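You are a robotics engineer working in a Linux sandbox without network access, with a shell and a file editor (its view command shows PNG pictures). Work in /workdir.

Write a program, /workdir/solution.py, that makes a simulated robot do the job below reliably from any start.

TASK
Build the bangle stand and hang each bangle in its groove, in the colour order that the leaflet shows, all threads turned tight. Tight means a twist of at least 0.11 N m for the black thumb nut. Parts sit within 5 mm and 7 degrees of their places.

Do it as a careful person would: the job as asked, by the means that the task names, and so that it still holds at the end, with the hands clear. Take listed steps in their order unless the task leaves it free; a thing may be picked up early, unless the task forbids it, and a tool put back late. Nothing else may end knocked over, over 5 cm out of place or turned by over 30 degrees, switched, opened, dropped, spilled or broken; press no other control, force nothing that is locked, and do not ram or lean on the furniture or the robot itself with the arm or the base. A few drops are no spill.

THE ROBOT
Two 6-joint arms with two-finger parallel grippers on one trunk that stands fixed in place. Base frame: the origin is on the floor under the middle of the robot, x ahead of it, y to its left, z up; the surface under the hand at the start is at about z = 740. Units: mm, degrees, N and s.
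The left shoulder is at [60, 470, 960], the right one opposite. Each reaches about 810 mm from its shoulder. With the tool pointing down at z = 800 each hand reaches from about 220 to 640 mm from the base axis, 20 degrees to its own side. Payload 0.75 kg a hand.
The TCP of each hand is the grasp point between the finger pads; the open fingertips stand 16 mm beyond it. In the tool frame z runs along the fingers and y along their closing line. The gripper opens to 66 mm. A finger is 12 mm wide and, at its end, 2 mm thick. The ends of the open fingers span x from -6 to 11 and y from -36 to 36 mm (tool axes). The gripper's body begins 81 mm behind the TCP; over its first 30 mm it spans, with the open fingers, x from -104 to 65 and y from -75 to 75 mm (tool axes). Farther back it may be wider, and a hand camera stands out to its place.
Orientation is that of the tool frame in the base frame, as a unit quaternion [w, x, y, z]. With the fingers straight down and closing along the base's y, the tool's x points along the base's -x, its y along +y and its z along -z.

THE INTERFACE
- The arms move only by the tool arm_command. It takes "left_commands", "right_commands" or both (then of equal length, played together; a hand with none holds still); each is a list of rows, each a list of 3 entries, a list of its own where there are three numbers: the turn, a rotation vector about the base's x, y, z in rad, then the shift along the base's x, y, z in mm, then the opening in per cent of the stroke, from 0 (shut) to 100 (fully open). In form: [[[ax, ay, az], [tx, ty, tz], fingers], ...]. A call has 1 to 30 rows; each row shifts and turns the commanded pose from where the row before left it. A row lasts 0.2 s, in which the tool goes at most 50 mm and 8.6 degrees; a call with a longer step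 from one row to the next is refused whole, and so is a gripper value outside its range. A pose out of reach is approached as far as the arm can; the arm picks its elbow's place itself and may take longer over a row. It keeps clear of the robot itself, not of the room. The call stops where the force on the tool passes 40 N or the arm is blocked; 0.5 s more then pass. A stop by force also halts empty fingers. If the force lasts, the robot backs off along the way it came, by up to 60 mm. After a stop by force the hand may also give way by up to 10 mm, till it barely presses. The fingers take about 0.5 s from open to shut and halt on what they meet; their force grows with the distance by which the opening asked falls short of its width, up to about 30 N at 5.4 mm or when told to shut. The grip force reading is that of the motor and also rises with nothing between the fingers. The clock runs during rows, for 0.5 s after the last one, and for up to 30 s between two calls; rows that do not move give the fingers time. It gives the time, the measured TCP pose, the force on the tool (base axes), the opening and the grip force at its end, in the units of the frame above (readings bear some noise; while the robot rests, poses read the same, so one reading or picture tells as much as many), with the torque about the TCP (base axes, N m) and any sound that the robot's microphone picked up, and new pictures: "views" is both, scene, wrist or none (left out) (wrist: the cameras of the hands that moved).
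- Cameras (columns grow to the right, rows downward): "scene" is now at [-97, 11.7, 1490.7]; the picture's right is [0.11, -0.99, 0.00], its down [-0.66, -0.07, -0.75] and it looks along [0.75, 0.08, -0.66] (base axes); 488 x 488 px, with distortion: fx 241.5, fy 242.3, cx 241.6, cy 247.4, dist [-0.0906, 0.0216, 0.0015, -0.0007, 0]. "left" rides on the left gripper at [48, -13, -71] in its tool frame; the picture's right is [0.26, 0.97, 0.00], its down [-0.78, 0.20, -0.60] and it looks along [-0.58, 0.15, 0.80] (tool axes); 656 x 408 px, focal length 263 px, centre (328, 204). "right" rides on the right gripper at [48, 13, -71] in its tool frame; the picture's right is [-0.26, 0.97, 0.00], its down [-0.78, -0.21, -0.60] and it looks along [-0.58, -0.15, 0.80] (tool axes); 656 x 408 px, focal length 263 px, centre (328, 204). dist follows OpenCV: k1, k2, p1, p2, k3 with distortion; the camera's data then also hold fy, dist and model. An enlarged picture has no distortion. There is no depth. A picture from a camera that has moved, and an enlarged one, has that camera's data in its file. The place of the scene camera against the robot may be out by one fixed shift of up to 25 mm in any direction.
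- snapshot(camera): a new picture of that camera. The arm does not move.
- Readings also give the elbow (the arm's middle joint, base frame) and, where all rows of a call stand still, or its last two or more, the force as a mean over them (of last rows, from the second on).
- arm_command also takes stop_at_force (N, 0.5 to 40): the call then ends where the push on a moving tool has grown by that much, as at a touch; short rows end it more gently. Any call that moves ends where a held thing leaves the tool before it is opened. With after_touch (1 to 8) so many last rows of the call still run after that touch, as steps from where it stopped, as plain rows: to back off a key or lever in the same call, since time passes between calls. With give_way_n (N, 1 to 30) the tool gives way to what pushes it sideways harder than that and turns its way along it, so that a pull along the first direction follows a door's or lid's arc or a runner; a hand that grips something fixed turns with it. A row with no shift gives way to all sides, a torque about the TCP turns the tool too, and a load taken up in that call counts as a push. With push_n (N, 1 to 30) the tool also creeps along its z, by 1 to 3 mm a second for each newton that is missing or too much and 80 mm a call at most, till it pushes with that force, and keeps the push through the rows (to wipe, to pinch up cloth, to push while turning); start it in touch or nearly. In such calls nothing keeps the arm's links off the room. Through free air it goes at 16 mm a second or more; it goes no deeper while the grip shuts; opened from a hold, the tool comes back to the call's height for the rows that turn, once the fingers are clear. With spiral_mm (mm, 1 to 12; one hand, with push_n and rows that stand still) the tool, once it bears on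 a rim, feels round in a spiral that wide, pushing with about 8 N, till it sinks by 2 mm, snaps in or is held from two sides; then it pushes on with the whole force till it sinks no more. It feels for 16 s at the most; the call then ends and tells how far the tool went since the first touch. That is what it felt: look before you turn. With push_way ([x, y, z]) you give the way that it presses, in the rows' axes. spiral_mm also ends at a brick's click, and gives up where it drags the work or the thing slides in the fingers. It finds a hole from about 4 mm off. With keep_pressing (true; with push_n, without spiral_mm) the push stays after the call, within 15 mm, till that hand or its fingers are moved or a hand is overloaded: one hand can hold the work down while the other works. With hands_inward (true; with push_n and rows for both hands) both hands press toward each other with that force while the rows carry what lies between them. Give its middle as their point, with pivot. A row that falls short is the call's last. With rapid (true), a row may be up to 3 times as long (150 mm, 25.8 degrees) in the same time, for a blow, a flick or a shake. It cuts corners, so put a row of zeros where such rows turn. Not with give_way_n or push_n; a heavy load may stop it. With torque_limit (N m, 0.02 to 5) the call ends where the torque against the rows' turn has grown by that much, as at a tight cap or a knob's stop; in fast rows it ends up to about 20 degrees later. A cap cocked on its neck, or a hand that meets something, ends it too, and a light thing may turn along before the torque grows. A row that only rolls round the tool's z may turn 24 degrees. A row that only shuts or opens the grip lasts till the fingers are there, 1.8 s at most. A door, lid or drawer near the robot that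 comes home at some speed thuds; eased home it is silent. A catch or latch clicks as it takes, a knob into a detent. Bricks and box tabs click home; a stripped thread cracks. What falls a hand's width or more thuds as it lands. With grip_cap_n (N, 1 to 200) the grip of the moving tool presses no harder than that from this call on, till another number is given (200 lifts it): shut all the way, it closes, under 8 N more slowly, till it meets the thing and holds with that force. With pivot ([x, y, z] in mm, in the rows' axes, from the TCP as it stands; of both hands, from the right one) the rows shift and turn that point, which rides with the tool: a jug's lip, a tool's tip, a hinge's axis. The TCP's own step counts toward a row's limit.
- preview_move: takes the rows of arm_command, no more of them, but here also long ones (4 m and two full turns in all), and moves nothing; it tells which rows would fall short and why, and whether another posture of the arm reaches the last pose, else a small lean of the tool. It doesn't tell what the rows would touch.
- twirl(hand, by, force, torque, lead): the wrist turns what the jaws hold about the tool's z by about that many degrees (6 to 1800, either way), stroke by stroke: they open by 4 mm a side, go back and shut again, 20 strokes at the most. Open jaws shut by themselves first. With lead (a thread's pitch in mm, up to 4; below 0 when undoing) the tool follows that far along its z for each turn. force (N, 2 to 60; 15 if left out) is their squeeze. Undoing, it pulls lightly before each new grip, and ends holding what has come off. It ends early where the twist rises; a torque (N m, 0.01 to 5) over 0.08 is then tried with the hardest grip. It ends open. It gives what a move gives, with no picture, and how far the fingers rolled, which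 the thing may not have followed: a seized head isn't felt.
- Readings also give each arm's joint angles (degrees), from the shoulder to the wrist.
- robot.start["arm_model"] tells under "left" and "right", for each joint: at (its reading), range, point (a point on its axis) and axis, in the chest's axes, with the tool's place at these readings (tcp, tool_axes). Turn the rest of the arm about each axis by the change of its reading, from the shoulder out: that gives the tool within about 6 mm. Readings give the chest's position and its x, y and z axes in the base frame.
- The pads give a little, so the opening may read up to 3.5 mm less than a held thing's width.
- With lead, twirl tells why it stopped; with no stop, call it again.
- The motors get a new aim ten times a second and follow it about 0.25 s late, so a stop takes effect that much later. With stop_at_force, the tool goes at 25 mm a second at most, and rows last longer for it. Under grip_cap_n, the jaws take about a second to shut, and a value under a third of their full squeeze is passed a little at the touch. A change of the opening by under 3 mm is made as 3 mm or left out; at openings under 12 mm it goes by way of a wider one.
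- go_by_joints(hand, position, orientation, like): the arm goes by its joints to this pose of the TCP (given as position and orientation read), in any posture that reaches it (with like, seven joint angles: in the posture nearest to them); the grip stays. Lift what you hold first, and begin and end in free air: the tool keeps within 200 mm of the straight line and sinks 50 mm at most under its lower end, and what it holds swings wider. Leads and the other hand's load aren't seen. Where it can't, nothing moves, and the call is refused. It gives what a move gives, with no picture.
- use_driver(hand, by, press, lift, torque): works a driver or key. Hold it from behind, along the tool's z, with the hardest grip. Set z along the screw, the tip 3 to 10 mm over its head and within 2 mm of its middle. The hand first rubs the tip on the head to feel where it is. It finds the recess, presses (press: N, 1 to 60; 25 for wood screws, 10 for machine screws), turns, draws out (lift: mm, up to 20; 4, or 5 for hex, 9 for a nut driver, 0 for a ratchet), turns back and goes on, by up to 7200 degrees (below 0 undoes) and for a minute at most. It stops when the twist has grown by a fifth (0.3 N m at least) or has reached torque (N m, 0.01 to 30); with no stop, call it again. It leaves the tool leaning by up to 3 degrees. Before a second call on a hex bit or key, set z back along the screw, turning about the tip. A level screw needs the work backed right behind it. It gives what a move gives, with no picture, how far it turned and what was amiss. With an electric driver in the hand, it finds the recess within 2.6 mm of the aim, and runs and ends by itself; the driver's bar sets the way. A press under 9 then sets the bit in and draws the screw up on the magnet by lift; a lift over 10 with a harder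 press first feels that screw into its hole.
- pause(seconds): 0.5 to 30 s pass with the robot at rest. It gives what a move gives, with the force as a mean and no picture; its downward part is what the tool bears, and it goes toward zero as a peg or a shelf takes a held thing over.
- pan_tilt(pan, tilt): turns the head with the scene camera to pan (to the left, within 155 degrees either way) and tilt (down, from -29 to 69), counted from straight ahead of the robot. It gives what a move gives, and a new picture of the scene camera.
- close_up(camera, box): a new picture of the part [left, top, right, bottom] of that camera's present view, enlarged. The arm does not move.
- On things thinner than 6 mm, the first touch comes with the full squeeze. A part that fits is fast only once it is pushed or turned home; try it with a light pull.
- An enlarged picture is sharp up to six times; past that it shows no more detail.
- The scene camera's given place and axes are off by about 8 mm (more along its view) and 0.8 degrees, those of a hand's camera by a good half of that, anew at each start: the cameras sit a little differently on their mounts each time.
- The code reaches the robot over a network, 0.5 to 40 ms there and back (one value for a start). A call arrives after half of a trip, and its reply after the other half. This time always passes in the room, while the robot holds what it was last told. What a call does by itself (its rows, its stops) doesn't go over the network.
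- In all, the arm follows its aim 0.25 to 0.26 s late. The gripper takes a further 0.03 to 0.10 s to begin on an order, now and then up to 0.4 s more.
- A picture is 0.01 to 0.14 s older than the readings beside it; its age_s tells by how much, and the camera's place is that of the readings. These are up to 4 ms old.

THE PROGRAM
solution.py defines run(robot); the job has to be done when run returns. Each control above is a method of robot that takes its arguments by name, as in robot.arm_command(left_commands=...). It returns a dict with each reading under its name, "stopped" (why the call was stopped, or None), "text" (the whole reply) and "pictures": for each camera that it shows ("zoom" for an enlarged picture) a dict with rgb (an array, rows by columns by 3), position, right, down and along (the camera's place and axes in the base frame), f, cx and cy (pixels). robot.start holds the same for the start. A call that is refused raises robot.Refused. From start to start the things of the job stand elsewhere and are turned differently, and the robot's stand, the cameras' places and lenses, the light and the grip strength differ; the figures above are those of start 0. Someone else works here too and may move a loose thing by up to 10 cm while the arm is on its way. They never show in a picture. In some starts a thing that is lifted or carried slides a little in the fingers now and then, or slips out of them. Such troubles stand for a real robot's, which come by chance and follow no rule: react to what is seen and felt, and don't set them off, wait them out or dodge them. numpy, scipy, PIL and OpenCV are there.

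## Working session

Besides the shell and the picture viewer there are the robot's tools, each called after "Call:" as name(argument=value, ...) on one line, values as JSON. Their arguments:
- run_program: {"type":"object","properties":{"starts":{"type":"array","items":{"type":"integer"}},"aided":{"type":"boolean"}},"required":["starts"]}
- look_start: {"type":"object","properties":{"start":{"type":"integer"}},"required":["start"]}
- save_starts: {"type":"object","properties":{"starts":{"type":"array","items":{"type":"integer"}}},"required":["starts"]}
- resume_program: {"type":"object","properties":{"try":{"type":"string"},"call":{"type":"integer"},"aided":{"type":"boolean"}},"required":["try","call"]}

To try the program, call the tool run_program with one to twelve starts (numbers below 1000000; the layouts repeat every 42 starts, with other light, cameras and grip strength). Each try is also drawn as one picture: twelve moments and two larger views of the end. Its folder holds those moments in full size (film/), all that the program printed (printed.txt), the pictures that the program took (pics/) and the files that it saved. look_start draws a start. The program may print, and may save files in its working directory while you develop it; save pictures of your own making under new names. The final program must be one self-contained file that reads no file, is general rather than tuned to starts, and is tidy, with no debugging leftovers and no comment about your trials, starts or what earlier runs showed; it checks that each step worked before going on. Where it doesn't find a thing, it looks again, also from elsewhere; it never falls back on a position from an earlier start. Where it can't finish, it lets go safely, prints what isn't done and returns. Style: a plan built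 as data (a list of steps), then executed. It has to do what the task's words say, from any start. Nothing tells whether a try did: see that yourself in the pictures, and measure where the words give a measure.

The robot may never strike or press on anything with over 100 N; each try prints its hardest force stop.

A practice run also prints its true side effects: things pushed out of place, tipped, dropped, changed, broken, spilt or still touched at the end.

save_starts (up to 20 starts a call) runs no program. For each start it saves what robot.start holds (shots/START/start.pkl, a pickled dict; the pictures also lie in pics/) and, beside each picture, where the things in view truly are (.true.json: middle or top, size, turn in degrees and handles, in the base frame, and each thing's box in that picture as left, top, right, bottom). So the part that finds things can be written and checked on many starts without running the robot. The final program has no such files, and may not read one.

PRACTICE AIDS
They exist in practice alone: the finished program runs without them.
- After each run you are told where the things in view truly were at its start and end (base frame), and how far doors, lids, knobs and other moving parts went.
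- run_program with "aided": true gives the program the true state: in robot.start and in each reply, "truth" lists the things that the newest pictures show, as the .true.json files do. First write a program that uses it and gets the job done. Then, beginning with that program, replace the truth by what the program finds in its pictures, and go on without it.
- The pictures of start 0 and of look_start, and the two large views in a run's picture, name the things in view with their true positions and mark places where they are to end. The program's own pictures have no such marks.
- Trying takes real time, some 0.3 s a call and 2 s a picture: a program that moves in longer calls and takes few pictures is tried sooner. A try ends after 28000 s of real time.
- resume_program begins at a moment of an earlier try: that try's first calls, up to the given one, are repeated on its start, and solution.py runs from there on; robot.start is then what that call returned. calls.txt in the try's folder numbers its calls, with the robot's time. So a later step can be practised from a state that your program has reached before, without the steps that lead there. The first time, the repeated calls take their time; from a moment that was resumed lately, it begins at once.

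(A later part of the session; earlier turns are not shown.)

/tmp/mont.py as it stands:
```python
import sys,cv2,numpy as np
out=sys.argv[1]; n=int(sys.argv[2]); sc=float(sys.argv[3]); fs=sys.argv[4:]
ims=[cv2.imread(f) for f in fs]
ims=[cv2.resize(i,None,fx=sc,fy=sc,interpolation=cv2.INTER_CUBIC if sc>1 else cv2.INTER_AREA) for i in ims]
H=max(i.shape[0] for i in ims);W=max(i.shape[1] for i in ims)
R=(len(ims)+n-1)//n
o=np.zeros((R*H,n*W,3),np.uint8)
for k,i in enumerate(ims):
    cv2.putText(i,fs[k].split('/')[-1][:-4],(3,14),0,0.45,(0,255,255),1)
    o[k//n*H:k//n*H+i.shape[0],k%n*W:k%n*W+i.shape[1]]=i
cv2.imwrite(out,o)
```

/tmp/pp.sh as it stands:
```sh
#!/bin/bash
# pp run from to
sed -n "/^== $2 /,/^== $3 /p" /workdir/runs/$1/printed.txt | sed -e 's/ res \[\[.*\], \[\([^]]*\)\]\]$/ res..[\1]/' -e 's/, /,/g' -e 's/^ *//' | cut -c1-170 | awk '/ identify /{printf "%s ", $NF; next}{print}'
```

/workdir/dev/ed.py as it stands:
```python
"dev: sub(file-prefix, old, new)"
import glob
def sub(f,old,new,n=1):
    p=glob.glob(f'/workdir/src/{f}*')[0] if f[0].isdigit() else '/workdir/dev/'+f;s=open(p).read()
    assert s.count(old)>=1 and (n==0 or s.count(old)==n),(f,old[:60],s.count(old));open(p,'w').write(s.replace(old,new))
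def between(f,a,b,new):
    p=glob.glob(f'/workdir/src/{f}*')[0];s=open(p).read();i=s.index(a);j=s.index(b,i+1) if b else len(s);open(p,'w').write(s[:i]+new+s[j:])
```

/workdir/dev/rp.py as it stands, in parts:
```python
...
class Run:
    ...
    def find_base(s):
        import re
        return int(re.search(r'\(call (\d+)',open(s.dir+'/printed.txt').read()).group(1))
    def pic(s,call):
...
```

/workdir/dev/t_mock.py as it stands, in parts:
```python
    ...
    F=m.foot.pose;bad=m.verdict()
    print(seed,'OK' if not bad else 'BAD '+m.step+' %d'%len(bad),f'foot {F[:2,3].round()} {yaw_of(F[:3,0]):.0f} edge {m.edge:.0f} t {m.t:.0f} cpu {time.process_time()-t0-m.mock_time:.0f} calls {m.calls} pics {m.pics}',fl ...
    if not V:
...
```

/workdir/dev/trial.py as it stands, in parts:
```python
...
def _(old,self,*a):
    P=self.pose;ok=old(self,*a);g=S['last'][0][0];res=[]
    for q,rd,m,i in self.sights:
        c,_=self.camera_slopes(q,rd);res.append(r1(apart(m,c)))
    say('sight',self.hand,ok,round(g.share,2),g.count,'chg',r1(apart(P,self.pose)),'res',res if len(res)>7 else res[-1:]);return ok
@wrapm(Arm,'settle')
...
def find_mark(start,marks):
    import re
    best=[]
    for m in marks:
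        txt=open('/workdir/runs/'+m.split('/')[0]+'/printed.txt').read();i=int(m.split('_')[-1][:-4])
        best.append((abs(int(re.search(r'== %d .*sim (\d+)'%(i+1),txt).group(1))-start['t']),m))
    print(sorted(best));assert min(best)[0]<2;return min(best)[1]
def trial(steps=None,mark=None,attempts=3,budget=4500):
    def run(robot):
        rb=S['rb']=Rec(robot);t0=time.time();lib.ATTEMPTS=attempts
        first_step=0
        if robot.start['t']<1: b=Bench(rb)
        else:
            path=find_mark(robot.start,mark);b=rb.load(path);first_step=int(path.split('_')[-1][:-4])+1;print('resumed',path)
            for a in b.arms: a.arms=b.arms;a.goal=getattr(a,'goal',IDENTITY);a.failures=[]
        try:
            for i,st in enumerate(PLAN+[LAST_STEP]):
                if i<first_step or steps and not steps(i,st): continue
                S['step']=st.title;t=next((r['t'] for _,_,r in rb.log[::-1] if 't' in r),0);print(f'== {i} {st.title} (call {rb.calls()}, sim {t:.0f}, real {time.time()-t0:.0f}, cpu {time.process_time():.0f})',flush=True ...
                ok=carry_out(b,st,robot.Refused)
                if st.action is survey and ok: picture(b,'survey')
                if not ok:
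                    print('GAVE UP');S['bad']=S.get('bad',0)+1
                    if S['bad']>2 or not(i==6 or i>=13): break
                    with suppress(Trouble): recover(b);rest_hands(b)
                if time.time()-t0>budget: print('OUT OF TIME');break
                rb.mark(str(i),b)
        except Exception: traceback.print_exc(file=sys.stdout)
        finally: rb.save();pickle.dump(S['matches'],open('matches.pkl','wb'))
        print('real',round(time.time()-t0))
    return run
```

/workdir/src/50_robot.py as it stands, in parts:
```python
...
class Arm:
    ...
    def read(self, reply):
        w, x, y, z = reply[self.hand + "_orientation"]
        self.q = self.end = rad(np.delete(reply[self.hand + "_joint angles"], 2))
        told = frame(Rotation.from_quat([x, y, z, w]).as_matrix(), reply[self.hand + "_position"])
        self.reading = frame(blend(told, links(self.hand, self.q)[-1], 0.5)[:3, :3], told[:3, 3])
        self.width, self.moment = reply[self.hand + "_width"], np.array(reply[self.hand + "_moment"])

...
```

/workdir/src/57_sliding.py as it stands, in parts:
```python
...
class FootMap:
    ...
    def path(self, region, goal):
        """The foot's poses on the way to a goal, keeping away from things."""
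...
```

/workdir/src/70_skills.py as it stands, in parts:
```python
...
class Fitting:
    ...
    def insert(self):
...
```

```bash
cd /workdir/dev; sed -n 252,262p mock.py | cut -c1-260; sed -i "s/m.step+' %d'%len(bad)/m.step+' %d %s'%(len(bad),bad[:2])/" t_mock.py; (timeout 560 python t_mock.py 2 > /tmp/m1.txt 2>&1 &) ; timeout 560 python t_mock.py 4 -v 2>&1 | cut -c1-160 | tail -32; sleep 20; cat /tmp/m1.txt | cut -c1-160
```

```text
            g=s.cache[1].gap(sh,P)
            if g<-.7:
                who=[b.name for b in s.bodies if b is not h.load and Space([(b.shape,b.pose)]).gap(sh,P)<-.7]
                s.note(f'{h.hand} {n} hits {who}'+(' DEEP' if g<-3 else ''))
    def verdict(s):
        bad=[]
        for n,pl in PLACES.items():
            b=next((b for b in s.bodies if b.on==n),None);par=s.foot if pl.parent=='foot' else next((o for o in s.bodies if o.on==pl.parent),None)
            if not b or not par or b.name!=pl.part or apart(likest(b.kind,b.pose,par.pose@pl.offset),par.pose@pl.offset)[0]>4 or (b.name=='nut' and b.turns<6.2): bad.append(n)
        return bad
find the foot: 0s cpu 0.2 pics 2
find the parts: 0s cpu 4.9 pics 18
calibrate the left arm: 22s cpu 1.4 pics 16
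calibrate the right arm: 23s cpu 1.4 pics 16
set the foot where both arms reach it: 19s cpu 3.2 pics 13
put sign: 24s cpu 1.4 pics 17
put short post: 23s cpu 1.5 pics 17
put middling post: 25s cpu 1.8 pics 15
put tall post: 28s cpu 1.8 pics 15
put low roll: 31s cpu 3.0 pics 18
put middle roll: 27s cpu 2.8 pics 18
put top roll: 24s cpu 2.5 pics 18
put top nut: 19s cpu 3.2 pics 15
   MOCK 279 [turn the top nut tight] nut off centre by 4
turn the top nut tight: 78s cpu 2.5 pics 16
put middle nut: 24s cpu 3.2 pics 17
turn the middle nut tight: 79s cpu 2.8 pics 18
put low nut: 24s cpu 2.9 pics 17
turn the low nut tight: 78s cpu 2.6 pics 16
put orange bangle: 24s cpu 1.9 pics 12
put yellow bangle: 19s cpu 1.8 pics 12
put blue bangle: 18s cpu 2.0 pics 12
put purple bangle: 20s cpu 1.9 pics 12
put white bangle: 19s cpu 1.8 pics 12
put black bangle: 21s cpu 1.7 pics 12
put red bangle: 20s cpu 1.8 pics 12
put green bangle: 17s cpu 1.9 pics 12
put teal bangle: 19s cpu 1.9 pics 12
put pink bangle: 20s cpu 1.7 pics 12
check the stand: 2s cpu 3.5 pics 32
take the hands away: 7s cpu 0.1 pics 0
4 BAD take the hands away 1 ['top nut'] foot [406.  53.] 66 edge 280 t 760 cpu 64 calls 846 pics 437
Trying to put the top nut in its place: the nut lies otherwise than it seemed
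Trying to put the low nut in its place: the nut lies otherwise than it seemed
2 BAD take the hands away 1 ['low nut'] foot [ 373. -119.] -158 edge 230 t 759 cpu 72 calls 841 pics 437
```

```bash
cd /workdir/dev; PYTHONPATH=. python - <<'EOF'
from ed import *
sub('mock.py',"b.turns<6.2): bad","b.turns<6.15): bad")
sub('trial.py',"        first_step=0\n","        first_step=0;out=sys.stdout;sys.stdout=open('log.txt','w')\n")
sub('trial.py',"        print('real',round(time.time()-t0))","""        print('real',round(time.time()-t0),flush=True);sys.stdout=out
        L=open('log.txt').read().split('\\n');print('\\n'.join([l[:130] for l in L if l[:1] not in(' ','=','')][-8:]))""")
sub('trial.py',"m.split('/')[0]+'/printed.txt'","m.split('/')[0]+('/log.txt' if int(m[:3])>36 else '/printed.txt')")
sub('trial.py',"attempts=3","attempts=5")
sub('rp.py',"open(s.dir+'/printed.txt')","open(s.dir+('/log.txt' if int(s.dir.split('runs/')[1][:3])>36 else '/printed.txt'))")
sub('trial.py',"'res',res if len(res)>7 else res[-1:])","'res',res if len(res)==8 else res[-1:])")
EOF
sed -i 's/printed.txt/log.txt/' /tmp/pp.sh; cat /tmp/pp.sh; cat > ../solution.py <<'EOF'
import sys; sys.path.insert(0,'/workdir/dev')
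from trial import trial
run=trial(budget=4000)
EOF
```

```text
#!/bin/bash
# pp run from to
sed -n "/^== $2 /,/^== $3 /p" /workdir/runs/$1/log.txt | sed -e 's/ res \[\[.*\], \[\([^]]*\)\]\]$/ res..[\1]/' -e 's/, /,/g' -e 's/^ *//' | cut -c1-170 | awk '/ identify /{printf "%s ", $NF; next}{print}'
```

Call:
run_program(starts=[200,201,202,203,204,205,206,207], aided=true)

```text
start 200: the program ran to its end; ended at 1244 s after 1267 calls; force stops 0; side effects: none; picture: runs/037_start200/film.png
truly, at the start (base frame, mm): bangle stand foot middle [398.0, 61.0, 752.0], turned -5.0 degrees; price sign middle [495.0, -327.0, 772.0], turned -90.0 degrees; short post middle [494.0, 252.0, 801.0], turned -100.0 degrees; long velvet roll middle [311.0, 353.0, 764.0], turned -100.0 degrees; red bangle middle [404.0, -265.0, 777.0], turned -90.0 degrees; orange bangle middle [311.0, -181.0, 777.0], turned -90.0 degrees; yellow bangle middle [312.0, -349.0, 777.0], turned -90.0 degrees; green bangle middle [404.0, -307.0, 777.0], turned -90.0 degrees; middling post middle [518.0, 386.0, 826.0], turned -100.0 degrees; long velvet roll middle [372.0, 343.0, 764.0], turned -100.0 degrees; teal bangle middle [312.0, -265.0, 777.0], turned -90.0 degrees; blue bangle middle [403.0, -181.0, 777.0], turned -90.0 degrees; purple bangle middle [404.0, -349.0, 777.0], turned -90.0 degrees; pink bangle middle [312.0, -223.0, 777.0], turned -90.0 degrees; tall post middle [506.0, 319.0, 851.0], turned -100.0 degrees; short velvet roll middle [433.0, 332.0, 764.0], turned -100.0 degrees
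truly, at the end (base frame, mm): bangle stand foot middle [335.0, -3.0, 752.0], turned -15.0 degrees; price sign middle [309.0, -105.0, 777.0], turned -14.0 degrees; short post middle [319.0, -66.0, 797.0], turned 75.0 degrees; long velvet roll middle [319.0, -66.0, 820.0], turned 164.0 degrees; red bangle middle [242.0, -43.0, 807.0], turned -17.0 degrees; orange bangle middle [277.0, -54.0, 807.0], turned -17.0 degrees; yellow bangle middle [360.0, -78.0, 807.0], turned -18.0 degrees; green bangle middle [396.0, -89.0, 807.0], turned -17.0 degrees; middling post middle [339.0, 11.0, 822.0], turned -14.0 degrees; long velvet roll middle [339.0, 11.0, 870.0], turned 165.0 degrees; teal bangle middle [261.0, 32.0, 857.0], turned -15.0 degrees; blue bangle middle [298.0, 22.0, 857.0], turned -15.0 degrees; purple bangle middle [381.0, 0.0, 857.0], turned -17.0 degrees; pink bangle middle [418.0, -10.0, 857.0], turned -17.0 degrees; tall post middle [359.0, 89.0, 847.0], turned 165.0 degrees; short velvet roll middle [359.0, 89.0, 920.0], turned -15.0 degrees
Trying to put the top nut in its place: the nut does not go home
Trying to turn the middle nut tight: the middle nut does not run down
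Trying to turn the low nut tight: the low nut does not run down
Trying to turn the low nut tight: the low nut does not run down
real 2360

start 201: the program ran to its end; ended at 1323 s after 1415 calls; force stops 0; side effects: bs bangle orange on the floor; picture: runs/037_start201/film.png
truly, at the start (base frame, mm): bangle stand foot middle [522.0, 28.0, 752.0], turned -95.0 degrees; price sign middle [576.0, -341.0, 772.0], turned -94.0 degrees; short post middle [589.0, 257.0, 801.0], turned -87.0 degrees; long velvet roll middle [388.0, 316.0, 764.0], turned -87.0 degrees; red bangle middle [489.0, -272.0, 777.0], turned -94.0 degrees; orange bangle middle [404.0, -181.0, 777.0], turned -94.0 degrees; yellow bangle middle [391.0, -349.0, 777.0], turned -94.0 degrees; green bangle middle [486.0, -314.0, 777.0], turned -94.0 degrees; middling post middle [583.0, 393.0, 826.0], turned -87.0 degrees; long velvet roll middle [450.0, 319.0, 764.0], turned -87.0 degrees; teal bangle middle [398.0, -265.0, 777.0], turned -94.0 degrees; blue bangle middle [496.0, -189.0, 777.0], turned -94.0 degrees; purple bangle middle [483.0, -356.0, 777.0], turned -94.0 degrees; pink bangle middle [401.0, -223.0, 777.0], turned -94.0 degrees; tall post middle [586.0, 325.0, 851.0], turned -87.0 degrees; short velvet roll middle [514.0, 203.0, 763.0], turned -79.0 degrees
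truly, at the end (base frame, mm): bangle stand foot middle [380.0, 36.0, 752.0], turned -10.0 degrees; price sign middle [361.0, -67.0, 777.0], turned -11.0 degrees; short post middle [369.0, -28.0, 797.0], turned -100.0 degrees; long velvet roll middle [383.0, 51.0, 870.0], turned -10.0 degrees; red bangle middle [289.0, -12.0, 807.0], turned -12.0 degrees; orange bangle middle [472.0, 661.0, 25.0], turned 0.0 degrees; yellow bangle middle [411.0, -36.0, 807.0], turned -12.0 degrees; green bangle middle [448.0, -43.0, 807.0], turned -11.0 degrees; long velvet roll middle [368.0, -28.0, 820.0], turned -11.0 degrees; teal bangle middle [303.0, 65.0, 857.0], turned -11.0 degrees; blue bangle middle [341.0, 58.0, 857.0], turned -11.0 degrees; purple bangle middle [426.0, 43.0, 857.0], turned -10.0 degrees; pink bangle middle [464.0, 36.0, 857.0], turned -11.0 degrees; tall post middle [397.0, 129.0, 847.0], turned -11.0 degrees; short velvet roll middle [397.0, 129.0, 920.0], turned -11.0 degrees; white bangle middle [353.0, 138.0, 907.0], turned -7.0 degrees
Trying to put the white bangle in its place: the white bangle is not seen in the right hand
Trying to check the stand: the orange bangle is nowhere to be seen
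Trying to check the stand: the orange bangle is nowhere to be seen
Trying to check the stand: the orange bangle is nowhere to be seen
Trying to check the stand: the orange bangle is nowhere to be seen
Trying to check the stand: the orange bangle is nowhere to be seen
GAVE UP
real 2550

start 202: the program ran to its end; ended at 1113 s after 1168 calls; force stops 0; side effects: none; picture: runs/037_start202/film.png
truly, at the start (base frame, mm): bangle stand foot middle [496.0, 51.0, 752.0], turned -81.0 degrees; price sign middle [594.0, -338.0, 772.0], turned -87.0 degrees; short post middle [611.0, 263.0, 801.0], turned -96.0 degrees; long velvet roll middle [394.0, 386.0, 764.0], turned 84.0 degrees; red bangle middle [499.0, -281.0, 777.0], turned -87.0 degrees; orange bangle middle [403.0, -202.0, 777.0], turned -87.0 degrees; yellow bangle middle [412.0, -370.0, 777.0], turned -87.0 degrees; green bangle middle [501.0, -323.0, 777.0], turned -87.0 degrees; middling post middle [624.0, 399.0, 826.0], turned -96.0 degrees; long velvet roll middle [480.0, 358.0, 764.0], turned -97.0 degrees; teal bangle middle [407.0, -286.0, 777.0], turned -87.0 degrees; blue bangle middle [494.0, -198.0, 777.0], turned -87.0 degrees; purple bangle middle [503.0, -365.0, 777.0], turned -87.0 degrees; pink bangle middle [405.0, -244.0, 777.0], turned -87.0 degrees; tall post middle [617.0, 331.0, 851.0], turned -96.0 degrees; short velvet roll middle [550.0, 255.0, 764.0], turned -107.0 degrees
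truly, at the end (base frame, mm): bangle stand foot middle [392.0, 21.0, 752.0], turned -13.0 degrees; price sign middle [370.0, -81.0, 777.0], turned -13.0 degrees; short post middle [378.0, -42.0, 797.0], turned -103.0 degrees; long velvet roll middle [378.0, -42.0, 820.0], turned -12.0 degrees; red bangle middle [300.0, -26.0, 807.0], turned -12.0 degrees; orange bangle middle [336.0, -33.0, 807.0], turned -12.0 degrees; yellow bangle middle [420.0, -51.0, 807.0], turned -14.0 degrees; green bangle middle [457.0, -59.0, 807.0], turned -14.0 degrees; middling post middle [396.0, 36.0, 822.0], turned -102.0 degrees; long velvet roll middle [395.0, 36.0, 870.0], turned -13.0 degrees; teal bangle middle [318.0, 54.0, 857.0], turned -13.0 degrees; blue bangle middle [354.0, 45.0, 857.0], turned -14.0 degrees; purple bangle middle [437.0, 26.0, 857.0], turned -13.0 degrees; pink bangle middle [474.0, 18.0, 857.0], turned -14.0 degrees; tall post middle [413.0, 114.0, 847.0], turned 167.0 degrees; short velvet roll middle [413.0, 114.0, 920.0], turned -13.0 degrees
GAVE UP
Trying to turn the low nut tight: the nut cannot be taken where it lies
Trying to turn the low nut tight: the nut cannot be taken where it lies
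Trying to turn the low nut tight: the nut cannot be taken where it lies
Trying to turn the low nut tight: the nut cannot be taken where it lies
Trying to turn the low nut tight: the nut cannot be taken where it lies
GAVE UP
real 2145

start 203: the program ran to its end; ended at 220 s after 234 calls; force stops 0; side effects: bs post1 is still touched; picture: runs/037_start203/film.png
truly, at the start (base frame, mm): bangle stand foot middle [558.0, 53.0, 752.0], turned -79.0 degrees; price sign middle [642.0, -269.0, 772.0], turned -89.0 degrees; short post middle [633.0, 311.0, 801.0], turned -98.0 degrees; long velvet roll middle [397.0, 402.0, 760.0], turned 84.0 degrees; red bangle middle [549.0, -210.0, 777.0], turned -89.0 degrees; orange bangle middle [455.0, -128.0, 777.0], turned -89.0 degrees; yellow bangle middle [459.0, -296.0, 777.0], turned -89.0 degrees; green bangle middle [550.0, -252.0, 777.0], turned -89.0 degrees; middling post middle [651.0, 445.0, 826.0], turned -98.0 degrees; long velvet roll middle [530.0, 483.0, 764.0], turned -97.0 degrees; teal bangle middle [457.0, -212.0, 777.0], turned -89.0 degrees; blue bangle middle [547.0, -126.0, 777.0], turned -89.0 degrees; purple bangle middle [551.0, -294.0, 777.0], turned -89.0 degrees; pink bangle middle [456.0, -170.0, 777.0], turned -89.0 degrees; tall post middle [642.0, 378.0, 851.0], turned -98.0 degrees; short velvet roll middle [569.0, 388.0, 764.0], turned -98.0 degrees
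truly, at the end (base frame, mm): bangle stand foot middle [429.0, 47.0, 752.0], turned -19.0 degrees; price sign middle [395.0, -52.0, 777.0], turned -19.0 degrees; short post middle [642.0, 322.0, 801.0], turned -96.0 degrees; long velvet roll middle [396.0, 403.0, 756.0], turned 85.0 degrees; red bangle middle [552.0, -209.0, 777.0], turned -89.0 degrees; orange bangle middle [459.0, -127.0, 777.0], turned -89.0 degrees; yellow bangle middle [462.0, -295.0, 777.0], turned -89.0 degrees; green bangle middle [553.0, -251.0, 778.0], turned -89.0 degrees; middling post middle [655.0, 457.0, 826.0], turned -95.0 degrees; long velvet roll middle [531.0, 488.0, 764.0], turned -95.0 degrees; teal bangle middle [460.0, -211.0, 777.0], turned -89.0 degrees; blue bangle middle [551.0, -125.0, 777.0], turned -89.0 degrees; purple bangle middle [554.0, -293.0, 777.0], turned -89.0 degrees; pink bangle middle [459.0, -169.0, 777.0], turned -89.0 degrees; tall post middle [648.0, 390.0, 851.0], turned -95.0 degrees; short velvet roll middle [574.0, 396.0, 764.0], turned -95.0 degrees
Trying to put the short post in its place: the short post is no longer where it was
Trying to put the short post in its place: the short post is no longer where it was
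Trying to put the short post in its place: the short post is no longer where it was
Trying to put the short post in its place: the short post is no longer where it was
Trying to put the short post in its place: the short post is no longer where it was
GAVE UP
real 438

start 204: the program ran to its end; ended at 388 s after 583 calls; force stops 0; side effects: bs post0 is still touched; picture: runs/037_start204/film.png
truly, at the start (base frame, mm): bangle stand foot middle [552.0, -109.0, 752.0], turned -102.0 degrees; price sign middle [637.0, -410.0, 772.0], turned -83.0 degrees; short post middle [615.0, 130.0, 801.0], turned -103.0 degrees; long velvet roll middle [437.0, 240.0, 764.0], turned -103.0 degrees; red bangle middle [539.0, -361.0, 777.0], turned -83.0 degrees; orange bangle middle [436.0, -290.0, 777.0], turned -83.0 degrees; yellow bangle middle [458.0, -456.0, 777.0], turned -83.0 degrees; green bangle middle [544.0, -402.0, 777.0], turned -83.0 degrees; middling post middle [645.0, 263.0, 826.0], turned -103.0 degrees; long velvet roll middle [498.0, 227.0, 764.0], turned -103.0 degrees; teal bangle middle [447.0, -373.0, 777.0], turned -83.0 degrees; blue bangle middle [528.0, -278.0, 777.0], turned -83.0 degrees; purple bangle middle [549.0, -444.0, 777.0], turned -83.0 degrees; pink bangle middle [442.0, -331.0, 777.0], turned -83.0 degrees; tall post middle [630.0, 197.0, 851.0], turned -103.0 degrees; short velvet roll middle [541.0, 124.0, 764.0], turned -85.0 degrees
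truly, at the end (base frame, mm): bangle stand foot middle [394.0, -23.0, 751.0], turned 0.0 degrees; price sign middle [394.0, -128.0, 776.0], turned 0.0 degrees; short post middle [385.0, -88.0, 814.0], turned -179.0 degrees; long velvet roll middle [437.0, 241.0, 764.0], turned -103.0 degrees; red bangle middle [543.0, -361.0, 777.0], turned -82.0 degrees; orange bangle middle [440.0, -291.0, 778.0], turned -82.0 degrees; yellow bangle middle [463.0, -456.0, 778.0], turned -82.0 degrees; green bangle middle [549.0, -402.0, 777.0], turned -82.0 degrees; middling post middle [645.0, 263.0, 826.0], turned -103.0 degrees; long velvet roll middle [497.0, 227.0, 764.0], turned -103.0 degrees; teal bangle middle [452.0, -373.0, 777.0], turned -82.0 degrees; blue bangle middle [531.0, -278.0, 778.0], turned -82.0 degrees; purple bangle middle [554.0, -444.0, 778.0], turned -82.0 degrees; pink bangle middle [446.0, -332.0, 778.0], turned -82.0 degrees; tall post middle [630.0, 197.0, 851.0], turned -103.0 degrees; short velvet roll middle [540.0, 124.0, 764.0], turned -85.0 degrees
Trying to put the short post in its place: the short post does not go in
Trying to put the short post in its place: the short post does not go in
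Trying to put the short post in its place: the short post does not go in
Trying to put the short post in its place: the short post does not go in
Trying to put the short post in its place: the short post does not go in
GAVE UP
real 770

start 205: the program ran to its end; ended at 129 s after 214 calls; force stops 0; side effects: bs sign is still touched; picture: runs/037_start205/film.png
truly, at the start (base frame, mm): bangle stand foot middle [456.0, 77.0, 752.0], turned -8.0 degrees; price sign middle [556.0, -287.0, 772.0], turned -84.0 degrees; short post middle [545.0, 313.0, 801.0], turned -94.0 degrees; long velvet roll middle [335.0, 461.0, 764.0], turned -103.0 degrees; red bangle middle [458.0, -235.0, 777.0], turned -84.0 degrees; orange bangle middle [358.0, -160.0, 777.0], turned -84.0 degrees; yellow bangle middle [375.0, -328.0, 777.0], turned -84.0 degrees; green bangle middle [462.0, -277.0, 777.0], turned -84.0 degrees; middling post middle [555.0, 448.0, 826.0], turned -94.0 degrees; long velvet roll middle [414.0, 390.0, 764.0], turned -94.0 degrees; teal bangle middle [367.0, -244.0, 777.0], turned -84.0 degrees; blue bangle middle [450.0, -151.0, 777.0], turned -84.0 degrees; purple bangle middle [467.0, -318.0, 777.0], turned -84.0 degrees; pink bangle middle [363.0, -202.0, 777.0], turned -84.0 degrees; tall post middle [550.0, 380.0, 851.0], turned -94.0 degrees; short velvet roll middle [476.0, 386.0, 764.0], turned -94.0 degrees
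truly, at the end (base frame, mm): bangle stand foot middle [344.0, 26.0, 752.0], turned -16.0 degrees; price sign middle [320.0, -36.0, 825.0], turned -14.0 degrees; short post middle [545.0, 313.0, 801.0], turned -94.0 degrees; long velvet roll middle [335.0, 461.0, 764.0], turned -103.0 degrees; red bangle middle [457.0, -235.0, 778.0], turned -85.0 degrees; orange bangle middle [358.0, -160.0, 777.0], turned -85.0 degrees; yellow bangle middle [374.0, -328.0, 777.0], turned -85.0 degrees; green bangle middle [461.0, -277.0, 778.0], turned -85.0 degrees; middling post middle [555.0, 448.0, 826.0], turned -94.0 degrees; long velvet roll middle [414.0, 390.0, 764.0], turned -94.0 degrees; teal bangle middle [366.0, -244.0, 777.0], turned -85.0 degrees; blue bangle middle [449.0, -152.0, 778.0], turned -85.0 degrees; purple bangle middle [465.0, -319.0, 777.0], turned -85.0 degrees; pink bangle middle [362.0, -202.0, 777.0], turned -85.0 degrees; tall post middle [550.0, 380.0, 851.0], turned -94.0 degrees; short velvet roll middle [476.0, 386.0, 764.0], turned -94.0 degrees
GAVE UP
Trying to put the short post in its place: the sign is not seen in the right hand
Trying to put the short post in its place: the sign is not seen in the right hand
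Trying to put the short post in its place: the sign is not seen in the right hand
Trying to put the short post in its place: the sign is not seen in the right hand
Trying to put the short post in its place: the sign is not seen in the right hand
GAVE UP
real 308

start 206: the program ran to its end; ended at 1020 s after 1219 calls; force stops 5, the hardest at 42 N; side effects: bs roll1 is still touched; bs nut2 is still touched; bs post1 is still touched; picture: runs/037_start206/film.png
truly, at the start (base frame, mm): bangle stand foot middle [534.0, -45.0, 752.0], turned -90.0 degrees; price sign middle [563.0, -387.0, 772.0], turned -93.0 degrees; short post middle [598.0, 191.0, 801.0], turned -88.0 degrees; long velvet roll middle [353.0, 176.0, 762.0], turned -55.0 degrees; red bangle middle [476.0, -320.0, 777.0], turned -93.0 degrees; orange bangle middle [389.0, -230.0, 777.0], turned -93.0 degrees; yellow bangle middle [379.0, -398.0, 777.0], turned -93.0 degrees; green bangle middle [473.0, -362.0, 777.0], turned -93.0 degrees; middling post middle [594.0, 327.0, 826.0], turned -88.0 degrees; long velvet roll middle [460.0, 255.0, 764.0], turned -88.0 degrees; teal bangle middle [384.0, -314.0, 777.0], turned -93.0 degrees; blue bangle middle [480.0, -236.0, 777.0], turned -93.0 degrees; purple bangle middle [471.0, -403.0, 777.0], turned -93.0 degrees; pink bangle middle [386.0, -272.0, 777.0], turned -93.0 degrees; tall post middle [596.0, 259.0, 851.0], turned -88.0 degrees; short velvet roll middle [522.0, 257.0, 764.0], turned -88.0 degrees
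truly, at the end (base frame, mm): bangle stand foot middle [373.0, -46.0, 752.0], turned -7.0 degrees; price sign middle [361.0, -150.0, 777.0], turned -6.0 degrees; short post middle [366.0, -110.0, 797.0], turned 174.0 degrees; long velvet roll middle [366.0, -111.0, 820.0], turned 174.0 degrees; red bangle middle [476.0, -320.0, 777.0], turned -93.0 degrees; orange bangle middle [389.0, -230.0, 777.0], turned -93.0 degrees; yellow bangle middle [379.0, -398.0, 777.0], turned -93.0 degrees; green bangle middle [473.0, -362.0, 777.0], turned -93.0 degrees; middling post middle [395.0, -26.0, 840.0], turned -53.0 degrees; long velvet roll middle [397.0, -25.0, 888.0], turned -53.0 degrees; teal bangle middle [384.0, -314.0, 777.0], turned -93.0 degrees; blue bangle middle [480.0, -236.0, 777.0], turned -93.0 degrees; purple bangle middle [471.0, -403.0, 777.0], turned -93.0 degrees; pink bangle middle [386.0, -272.0, 777.0], turned -93.0 degrees; tall post middle [385.0, 48.0, 847.0], turned -97.0 degrees; short velvet roll middle [385.0, 48.0, 920.0], turned -7.0 degrees
GAVE UP
Trying to put the low nut in its place: there is no room to put the nut down
Trying to put the low nut in its place: there is no room to put the nut down
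Trying to put the low nut in its place: there is no room to put the nut down
Trying to put the low nut in its place: there is no room to put the nut down
Trying to put the low nut in its place: there is no room to put the nut down
GAVE UP
real 2148

start 207: the program ran to its end; ended at 1467 s after 1728 calls; force stops 2, the hardest at 50 N; side effects: none; picture: runs/037_start207/film.png
truly, at the start (base frame, mm): bangle stand foot middle [478.0, 118.0, 752.0], turned -98.0 degrees; price sign middle [509.0, -281.0, 772.0], turned -82.0 degrees; short post middle [566.0, 309.0, 801.0], turned -98.0 degrees; long velvet roll middle [359.0, 464.0, 764.0], turned 98.0 degrees; red bangle middle [409.0, -232.0, 777.0], turned -82.0 degrees; orange bangle middle [307.0, -161.0, 777.0], turned -82.0 degrees; yellow bangle middle [330.0, -327.0, 777.0], turned -82.0 degrees; green bangle middle [415.0, -273.0, 777.0], turned -82.0 degrees; middling post middle [585.0, 444.0, 826.0], turned -98.0 degrees; long velvet roll middle [441.0, 395.0, 764.0], turned -98.0 degrees; teal bangle middle [318.0, -244.0, 777.0], turned -82.0 degrees; blue bangle middle [398.0, -148.0, 777.0], turned -82.0 degrees; purple bangle middle [421.0, -315.0, 777.0], turned -82.0 degrees; pink bangle middle [313.0, -203.0, 777.0], turned -82.0 degrees; tall post middle [576.0, 376.0, 851.0], turned -98.0 degrees; short velvet roll middle [519.0, 455.0, 764.0], turned 59.0 degrees
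truly, at the end (base frame, mm): bangle stand foot middle [373.0, 122.0, 752.0], turned 8.0 degrees; price sign middle [388.0, 18.0, 777.0], turned 8.0 degrees; short post middle [382.0, 57.0, 797.0], turned 98.0 degrees; long velvet roll middle [382.0, 57.0, 820.0], turned -173.0 degrees; red bangle middle [590.0, -101.0, 764.0], turned -81.0 degrees; orange bangle middle [478.0, -11.0, 778.0], turned -81.0 degrees; yellow bangle middle [505.0, -177.0, 777.0], turned -81.0 degrees; green bangle middle [592.0, -147.0, 763.0], turned -81.0 degrees; middling post middle [371.0, 137.0, 822.0], turned -82.0 degrees; long velvet roll middle [371.0, 137.0, 870.0], turned -173.0 degrees; teal bangle middle [491.0, -93.0, 777.0], turned -81.0 degrees; blue bangle middle [567.0, 11.0, 778.0], turned -80.0 degrees; purple bangle middle [465.0, -322.0, 746.0], turned -60.0 degrees; pink bangle middle [483.0, -52.0, 778.0], turned -80.0 degrees; tall post middle [359.0, 216.0, 847.0], turned 98.0 degrees; short velvet roll middle [360.0, 216.0, 920.0], turned 8.0 degrees
GAVE UP
Trying to put the orange bangle in its place: the right arm has no clear way to [ 319. -184.  861.]
Trying to put the orange bangle in its place: the right arm has no clear way to [ 284. -140.  813.]
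Trying to put the orange bangle in its place: the right arm has no clear way to [ 277. -175. 1036.]
Trying to put the orange bangle in its place: the right arm has no clear way to [ 277. -175. 1036.]
Trying to put the orange bangle in its place: the right arm has no clear way to [ 277. -175. 1036.]
GAVE UP
real 2808
```

```bash
cd /workdir/runs; for s in 200 201 202 203 204 205 206 207; do echo "--- $s"; grep -E "^Trying" 037_start$s/log.txt | cut -c11-150 | uniq -c; done
```

```text
--- 200
      1 put the top nut in its place: the nut does not go home
      1 turn the middle nut tight: the middle nut does not run down
      2 turn the low nut tight: the low nut does not run down
--- 201
      1 put the middle roll in its place: the long roll is no longer where it was
      1 put the low nut in its place: the nut lies otherwise than it seemed
      1 put the orange bangle in its place: the right arm was stopped: stopped in row 24 (right hand): the held thing left the tool; the commanded p
      4 put the orange bangle in its place: the orange bangle is nowhere to be seen
      1 put the white bangle in its place: the white bangle is not seen in the right hand
      5 check the stand: the orange bangle is nowhere to be seen
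--- 202
      2 put the middle nut in its place: the nut does not go in
      1 put the middle nut in its place: the nut is not in its place
      5 put the low nut in its place: the nut cannot be taken where it lies
      5 turn the low nut tight: the nut cannot be taken where it lies
--- 203
      5 put the short post in its place: the short post is no longer where it was
--- 204
      5 put the short post in its place: the short post does not go in
--- 205
      1 put the sign in its place: the sign lies otherwise than it seemed
      4 put the sign in its place: the sign is not seen in the right hand
      5 put the short post in its place: the sign is not seen in the right hand
--- 206
      1 set the foot where both arms reach it: the right arm was stopped: stopped in row 1 (right hand): the force on the tool passed its limit at 4
      1 put the low roll in its place: the left arm cannot reach [343. 204. 782.]
      1 put the middle nut in its place: the nut lies otherwise than it seemed
      4 put the middle nut in its place: the nut does not go in
      1 turn the middle nut tight: the middle nut has not stayed on its stud
      1 turn the middle nut tight: the right arm was stopped: stopped in row 1 (right hand): the force on the tool passed its limit at 40 N (the rea
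      2 turn the middle nut tight: the right arm was stopped: stopped in row 1 (right hand): the force on the tool passed its limit at 42 N (the rea
      1 turn the middle nut tight: the right arm was stopped: stopped in row 1 (right hand): the force on the tool passed its limit at 40 N (the rea
      5 put the low nut in its place: there is no room to put the nut down
--- 207
      5 put the middle nut in its place: the nut does not go in
      1 turn the middle nut tight: the nut lies otherwise than it seemed
      1 put the low nut in its place: the nut does not go in
      2 turn the low nut tight: the low nut does not run down
      1 turn the low nut tight: the right arm was stopped: stopped in row 6 (right hand): the force on the tool passed its limit at 50 N (the readin
      1 turn the low nut tight: the right arm was stopped: stopped in row 10 (right hand): the force on the tool passed its limit at 44 N (the readi
      1 turn the low nut tight: the right arm has no clear way to [337. -46. 889.]
      1 put the orange bangle in its place: the right arm has no clear way to [ 319. -184.  861.]
      1 put the orange bangle in its place: the right arm has no clear way to [ 284. -140.  813.]
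      3 put the orange bangle in its place: the right arm has no clear way to [ 277. -175. 1036.]
```

```bash
cd /workdir/runs; /tmp/pp.sh 037_start205 6 7 | head -30; echo; /tmp/pp.sh 037_start204 6 8 | head -50
```

```text
== 6 put the sign in its place (call 108,sim 84,real 166,cpu 13)
109 travel left [312.3,320.4,1036.3] tilt 44 q [6,-30,134,47,66,-84] off [-0.7,0.3,-1.1]
111 sight left True 0.93 250 chg [1.0,0.2] res [[0.7,0.1]]
112 travel right [580.2,-286.9,845.0] tilt 4 q [21,44,67,-2,68,104] off [0.4,-0.7,3.1]
1.25 113 sight_part [-7.2,-21.5,-2.6] 1.6 0.62 42
Trying to put the sign in its place: the sign lies otherwise than it seemed
114 travel right [576.8,-302.0,842.5] tilt 1 q [20,46,65,-2,73,-76] off [-0.2,2.4,1.5]
115 sight_part [3.0,2.1,2.6] 1.0 0.64 59
117 settle [-0.3,0.3,2.7] -> [-0.5,-0.7,0.1] 0.4 n 1 
121 settle [0.7,0.0,1.5] -> [-0.2,-0.2,0.2] 0.4 n 3 
122 grip 3.4
124 grip 3.0
126 travel right [337.3,-69.4,834.0] tilt 0 q [56,34,86,0,62,-110] off [1.5,-1.7,-2.6]
130 measure [(0.2,32),(0.93,183)] chg [5.1,1.7] at [-3.5,2.9,27.2] [0.5,0.7,-1.6] drift [0.8,0.5,0.4] par [0.5,0.1]
134 measure [(0.2,32),(0.93,181)] chg [5.6,1.9] at [-2.7,3.2,27.1] [0.3,0.8,-2.0] drift [0.7,0.5,0.3] par [0.1,0.0]
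Trying to put the sign in its place: the sign is not seen in the right hand
136 travel right [338.0,-69.0,834.0] tilt 0 q [56,34,85,0,63,-110] off [1.5,0.3,-0.2]
140 measure [(0.21,36),(0.96,195)] chg [4.8,2.1] at [-1.7,2.7,28.7] [0.3,1.7,-1.4] drift [0.8,0.6,0.3] par [0.1,0.0]
144 measure [(0.22,36),(0.94,190)] chg [4.8,2.2] at [-2.3,2.4,28.5] [-0.1,2.1,-1.2] drift [0.7,0.5,0.2] par [0.1,0.0]
Trying to put the sign in its place: the sign is not seen in the right hand
145 foot [368.0,31.1] 74.4 1.0 vs expected [0.9,0.1]
146 travel right [337.2,-69.3,834.0] tilt 0 q [56,34,86,0,62,-110] off [-0.2,-0.3,-0.8]
150 measure [(0.2,32),(0.93,181)] chg [4.9,1.9] at [-1.8,5.7,28.4] [0.6,1.0,-2.0] drift [0.7,0.3,0.3] par [0.6,0.2]
154 measure [(0.2,34),(0.93,182)] chg [4.9,1.5] at [-1.8,5.7,28.6] [0.6,1.0,-2.1] drift [0.6,0.5,0.3] par [0.1,0.0]
Trying to put the sign in its place: the sign is not seen in the right hand
156 travel right [337.9,-68.9,834.0] tilt 0 q [56,34,86,0,63,-110] off [-0.5,-0.4,0.3]
160 measure [(0.22,34),(0.95,184)] chg [4.7,1.8] at [-2.6,4.6,30.5] [0.7,1.3,-1.4] drift [0.9,0.7,0.4] par [0.2,0.0]
164 measure [(0.23,35),(0.95,185)] chg [5.0,1.4] at [-1.5,4.9,30.9] [1.0,0.4,-1.6] drift [0.7,0.7,0.4] par [0.0,0.0]
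Trying to put the sign in its place: the sign is not seen in the right hand
GAVE UP

== 6 put the sign in its place (call 113,sim 93,real 178,cpu 13)
114 travel left [234.6,211.4,1036.3] tilt 44 q [52,-36,137,3,35,-1] off [-0.2,-0.6,2.2]
116 sight left True 0.85 239 chg [1.4,0.0] res [[1.3,0.2]]
118 travel right [623.2,-435.8,844.6] tilt 8 q [6,46,60,-1,66,85] off [0.9,1.5,3.2]
119 sight_part [-0.9,-0.6,-1.2] 0.5 1.0 70
122 settle [0.8,0.5,3.8] -> [0.2,-0.7,-0.9] 0.7 n 2 
124 settle [-1.9,1.0,-1.2] -> [0.9,0.3,0.7] 0.3 n 1 
125 grip 3.5
127 grip 3.0
129 travel right [387.2,-146.5,834.0] tilt 0 q [47,34,85,-2,61,44] off [-1.0,1.9,-4.0]
133 measure [(0.83,225),(0.77,223)] chg [2.5,1.6] at [1.7,3.2,26.1] [1.3,1.2,-0.2] drift [0.6,0.4,0.7] par [0.4,0.3]
135 settle [-0.4,1.5,0.8] -> [0.2,-1.0,0.6] 0.7 n 1 
138 measure [(0.81,211),(0.76,198)] chg [0.5,0.1] at [-1.2,0.1,13.0] [-0.5,0.6,0.3] drift [0.7,0.4,0.7] par [0.3,0.1]
140 settle [-0.1,-1.2,2.5] -> [-0.0,0.0,-1.3] 0.6 n 2 
141 settle [-0.0,0.0,5.2] -> [0.4,-0.1,0.2] 0.7 n 1 
146 measure [(0.68,113),(0.72,192)] chg [0.4,0.4] at [-0.4,-0.1,0.7] [-0.4,0.1,0.1] drift [0.7,0.5,1.0] par [0.2,0.2]
151 measure [(0.89,239),(0.76,240)] chg [0.8,0.9] at [-0.4,0.0,0.7] [-0.3,0.8,0.2] drift [1.1,0.6,1.0] par [0.0,0.1]
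== 7 put the short post in its place (call 151,sim 129,real 252,cpu 15)
152 travel right [278.7,-284.8,1036.3] tilt 44 q [26,-31,134,36,46,-60] off [-0.5,1.4,1.5]
153 foot [384.3,-41.6] 89.8 0.63 vs expected [1.2,0.2]
154 sight right True 0.76 187 chg [1.5,0.1] res [[1.6,0.2]]
155 travel left [576.1,119.3,843.0] tilt 40 q [37,41,79,-34,28,54] off [-0.9,1.5,-1.0]
156 sight_part [0.2,0.9,-0.3] 1.7 0.67 82
159 settle [-1.7,-0.7,-0.5] -> [-0.5,-0.6,0.0] 0.2 n 2 
161 grip 15.0
163 foot [373.9,-41.5] 89.9 0.65 vs expected [10.4,0.1]
164 travel left [373.8,-100.5,842.2] tilt 40 q [53,47,68,38,38,-58] off [-0.3,1.9,-0.9]
168 measure [(0.72,166),(0.49,190)] chg [2.2,1.5] at [0.7,1.4,37.0] [0.4,0.3,-0.6] drift [0.9,0.2,0.7] par [0.2,0.0]
170 settle [4.0,-0.5,5.0] -> [-0.2,0.1,-1.0] 0.6 n 1 
173 measure [(0.9,157),(0.52,186)] chg [0.6,0.2] at [0.2,0.3,19.4] [0.5,0.4,-0.2] drift [0.8,0.1,0.9] par [0.1,0.0]
177 settle [-0.3,0.2,6.4] -> [2.3,-2.0,4.9] 0.9 n 4 NO
181 settle [0.3,0.4,-3.1] -> [1.1,-0.0,-0.9] 0.2 n 3 NO
184 measure [(0.89,166),(0.52,191)] chg [0.4,0.8] at [0.3,-1.2,20.5] [0.2,-0.5,0.4] drift [0.7,0.0,1.1] par [0.2,0.0]
185 settle [1.2,0.3,1.0] -> [-0.2,0.1,0.8] 0.7 n 1 
189 settle [-0.2,0.1,7.3] -> [1.1,-2.1,5.0] 0.2 n 4 NO
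193 measure [(0.91,169),(0.51,187)] chg [0.1,0.1] at [-0.1,0.0,21.5] [-0.1,-0.1,-0.1] drift [0.7,0.1,0.9] par [0.1,0.0]
199 settle [-0.0,-1.0,2.0] -> [0.7,-1.7,1.7] 0.4 n 6 NO
203 settle [0.7,-1.7,8.2] -> [1.2,-0.9,5.1] 0.4 n 4 NO
205 settle [-1.0,1.1,-2.9] -> [0.1,0.4,-0.5] 0.3 n 1 
208 measure [(0.89,171),(0.51,190)] chg [0.5,0.2] at [0.6,-0.5,20.7] [-0.0,-0.1,0.2] drift [0.4,0.1,0.7] par [0.1,0.0]
214 settle [0.5,1.5,1.2] -> [0.2,-0.4,-1.0] 0.8 n 6 NO
218 settle [0.2,-0.4,5.5] -> [1.1,-1.8,5.5] 1.1 n 4 NO
221 settle [-1.8,1.1,-2.5] -> [0.4,0.8,-0.8] 0.5 n 2 
224 measure [(0.89,172),(0.51,192)] chg [0.2,0.2] at [0.8,-0.3,20.1] [-0.1,-0.6,0.2] drift [0.5,0.0,0.9] par [0.0,0.0]
230 settle [1.2,0.8,0.6] -> [0.8,-0.8,2.1] 0.4 n 6 NO
234 settle [0.8,-0.8,8.6] -> [2.3,-1.7,5.2] 0.4 n 4 NO
238 settle [-1.1,1.1,-2.6] -> [-0.2,-1.7,2.8] 0.4 n 3 NO
241 measure [(0.9,165),(0.52,185)] chg [0.5,0.2] at [-1.4,0.5,23.7] [0.1,-0.0,-0.2] drift [0.8,0.0,1.0] par [0.1,0.0]
245 settle [-1.4,-1.4,4.2] -> [-0.1,0.2,-0.3] 0.8 n 4 
249 settle [-0.1,0.2,6.2] -> [1.7,-1.9,5.2] 0.6 n 4 NO
```

```bash
cd /workdir/runs; python /tmp/mont.py /tmp/v.jpg 1 0.9 037_start205/o0130_sign.jpg 037_start204/o0173_short_post.jpg 037_start204/o0151_sign.jpg; /tmp/pp.sh 037_start204 1 6 | grep -E "foot|slide|grip|=="| head -30
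```

```text
== 1 find the foot (call 2,sim 5,real 5,cpu 1)
== 2 find the parts (call 4,sim 5,real 7,cpu 1)
== 3 calibrate the left arm (call 23,sim 5,real 33,cpu 6)
== 4 calibrate the right arm (call 49,sim 38,real 75,cpu 7)
== 5 set the foot where both arms reach it (call 75,sim 62,real 112,cpu 9)
76 slide right [-96.1,2.7,9.0] to [404.7,-48.7] 85.3 17
84 grip 46.8
86 foot [535.7,-126.8] -4.9 0.98 vs expected [6.6,5.0]
88 foot [507.4,-109.4] 16.4 0.97 vs expected [1.4,0.8]
90 foot [471.7,-110.2] 34.5 0.99 vs expected [0.5,0.0]
92 foot [464.7,-112.1] 45.2 1.0 vs expected [2.5,2.1]
94 foot [457.2,-102.7] 53.6 0.99 vs expected [9.3,7.7]
96 foot [429.2,-97.3] 73.4 1.0 vs expected [5.7,4.4]
98 foot [411.4,-89.9] 84.2 1.0 vs expected [0.2,0.2]
100 foot [402.0,-70.7] 90.4 1.0 vs expected [7.2,4.9]
102 foot [387.4,-30.9] 96.8 0.66 vs expected [1.0,8.5]
104 foot [386.5,-36.9] 94.1 0.68 vs expected [9.9,7.0]
106 foot [380.7,-42.2] 87.9 0.17 vs expected [13.6,1.2]
108 foot [383.7,-42.0] 89.3 0.71 vs expected [2.9,2.5]
110 foot [384.8,-41.5] 89.8 0.73 vs expected [1.9,1.7]
== 6 put the sign in its place (call 113,sim 93,real 178,cpu 13)
```

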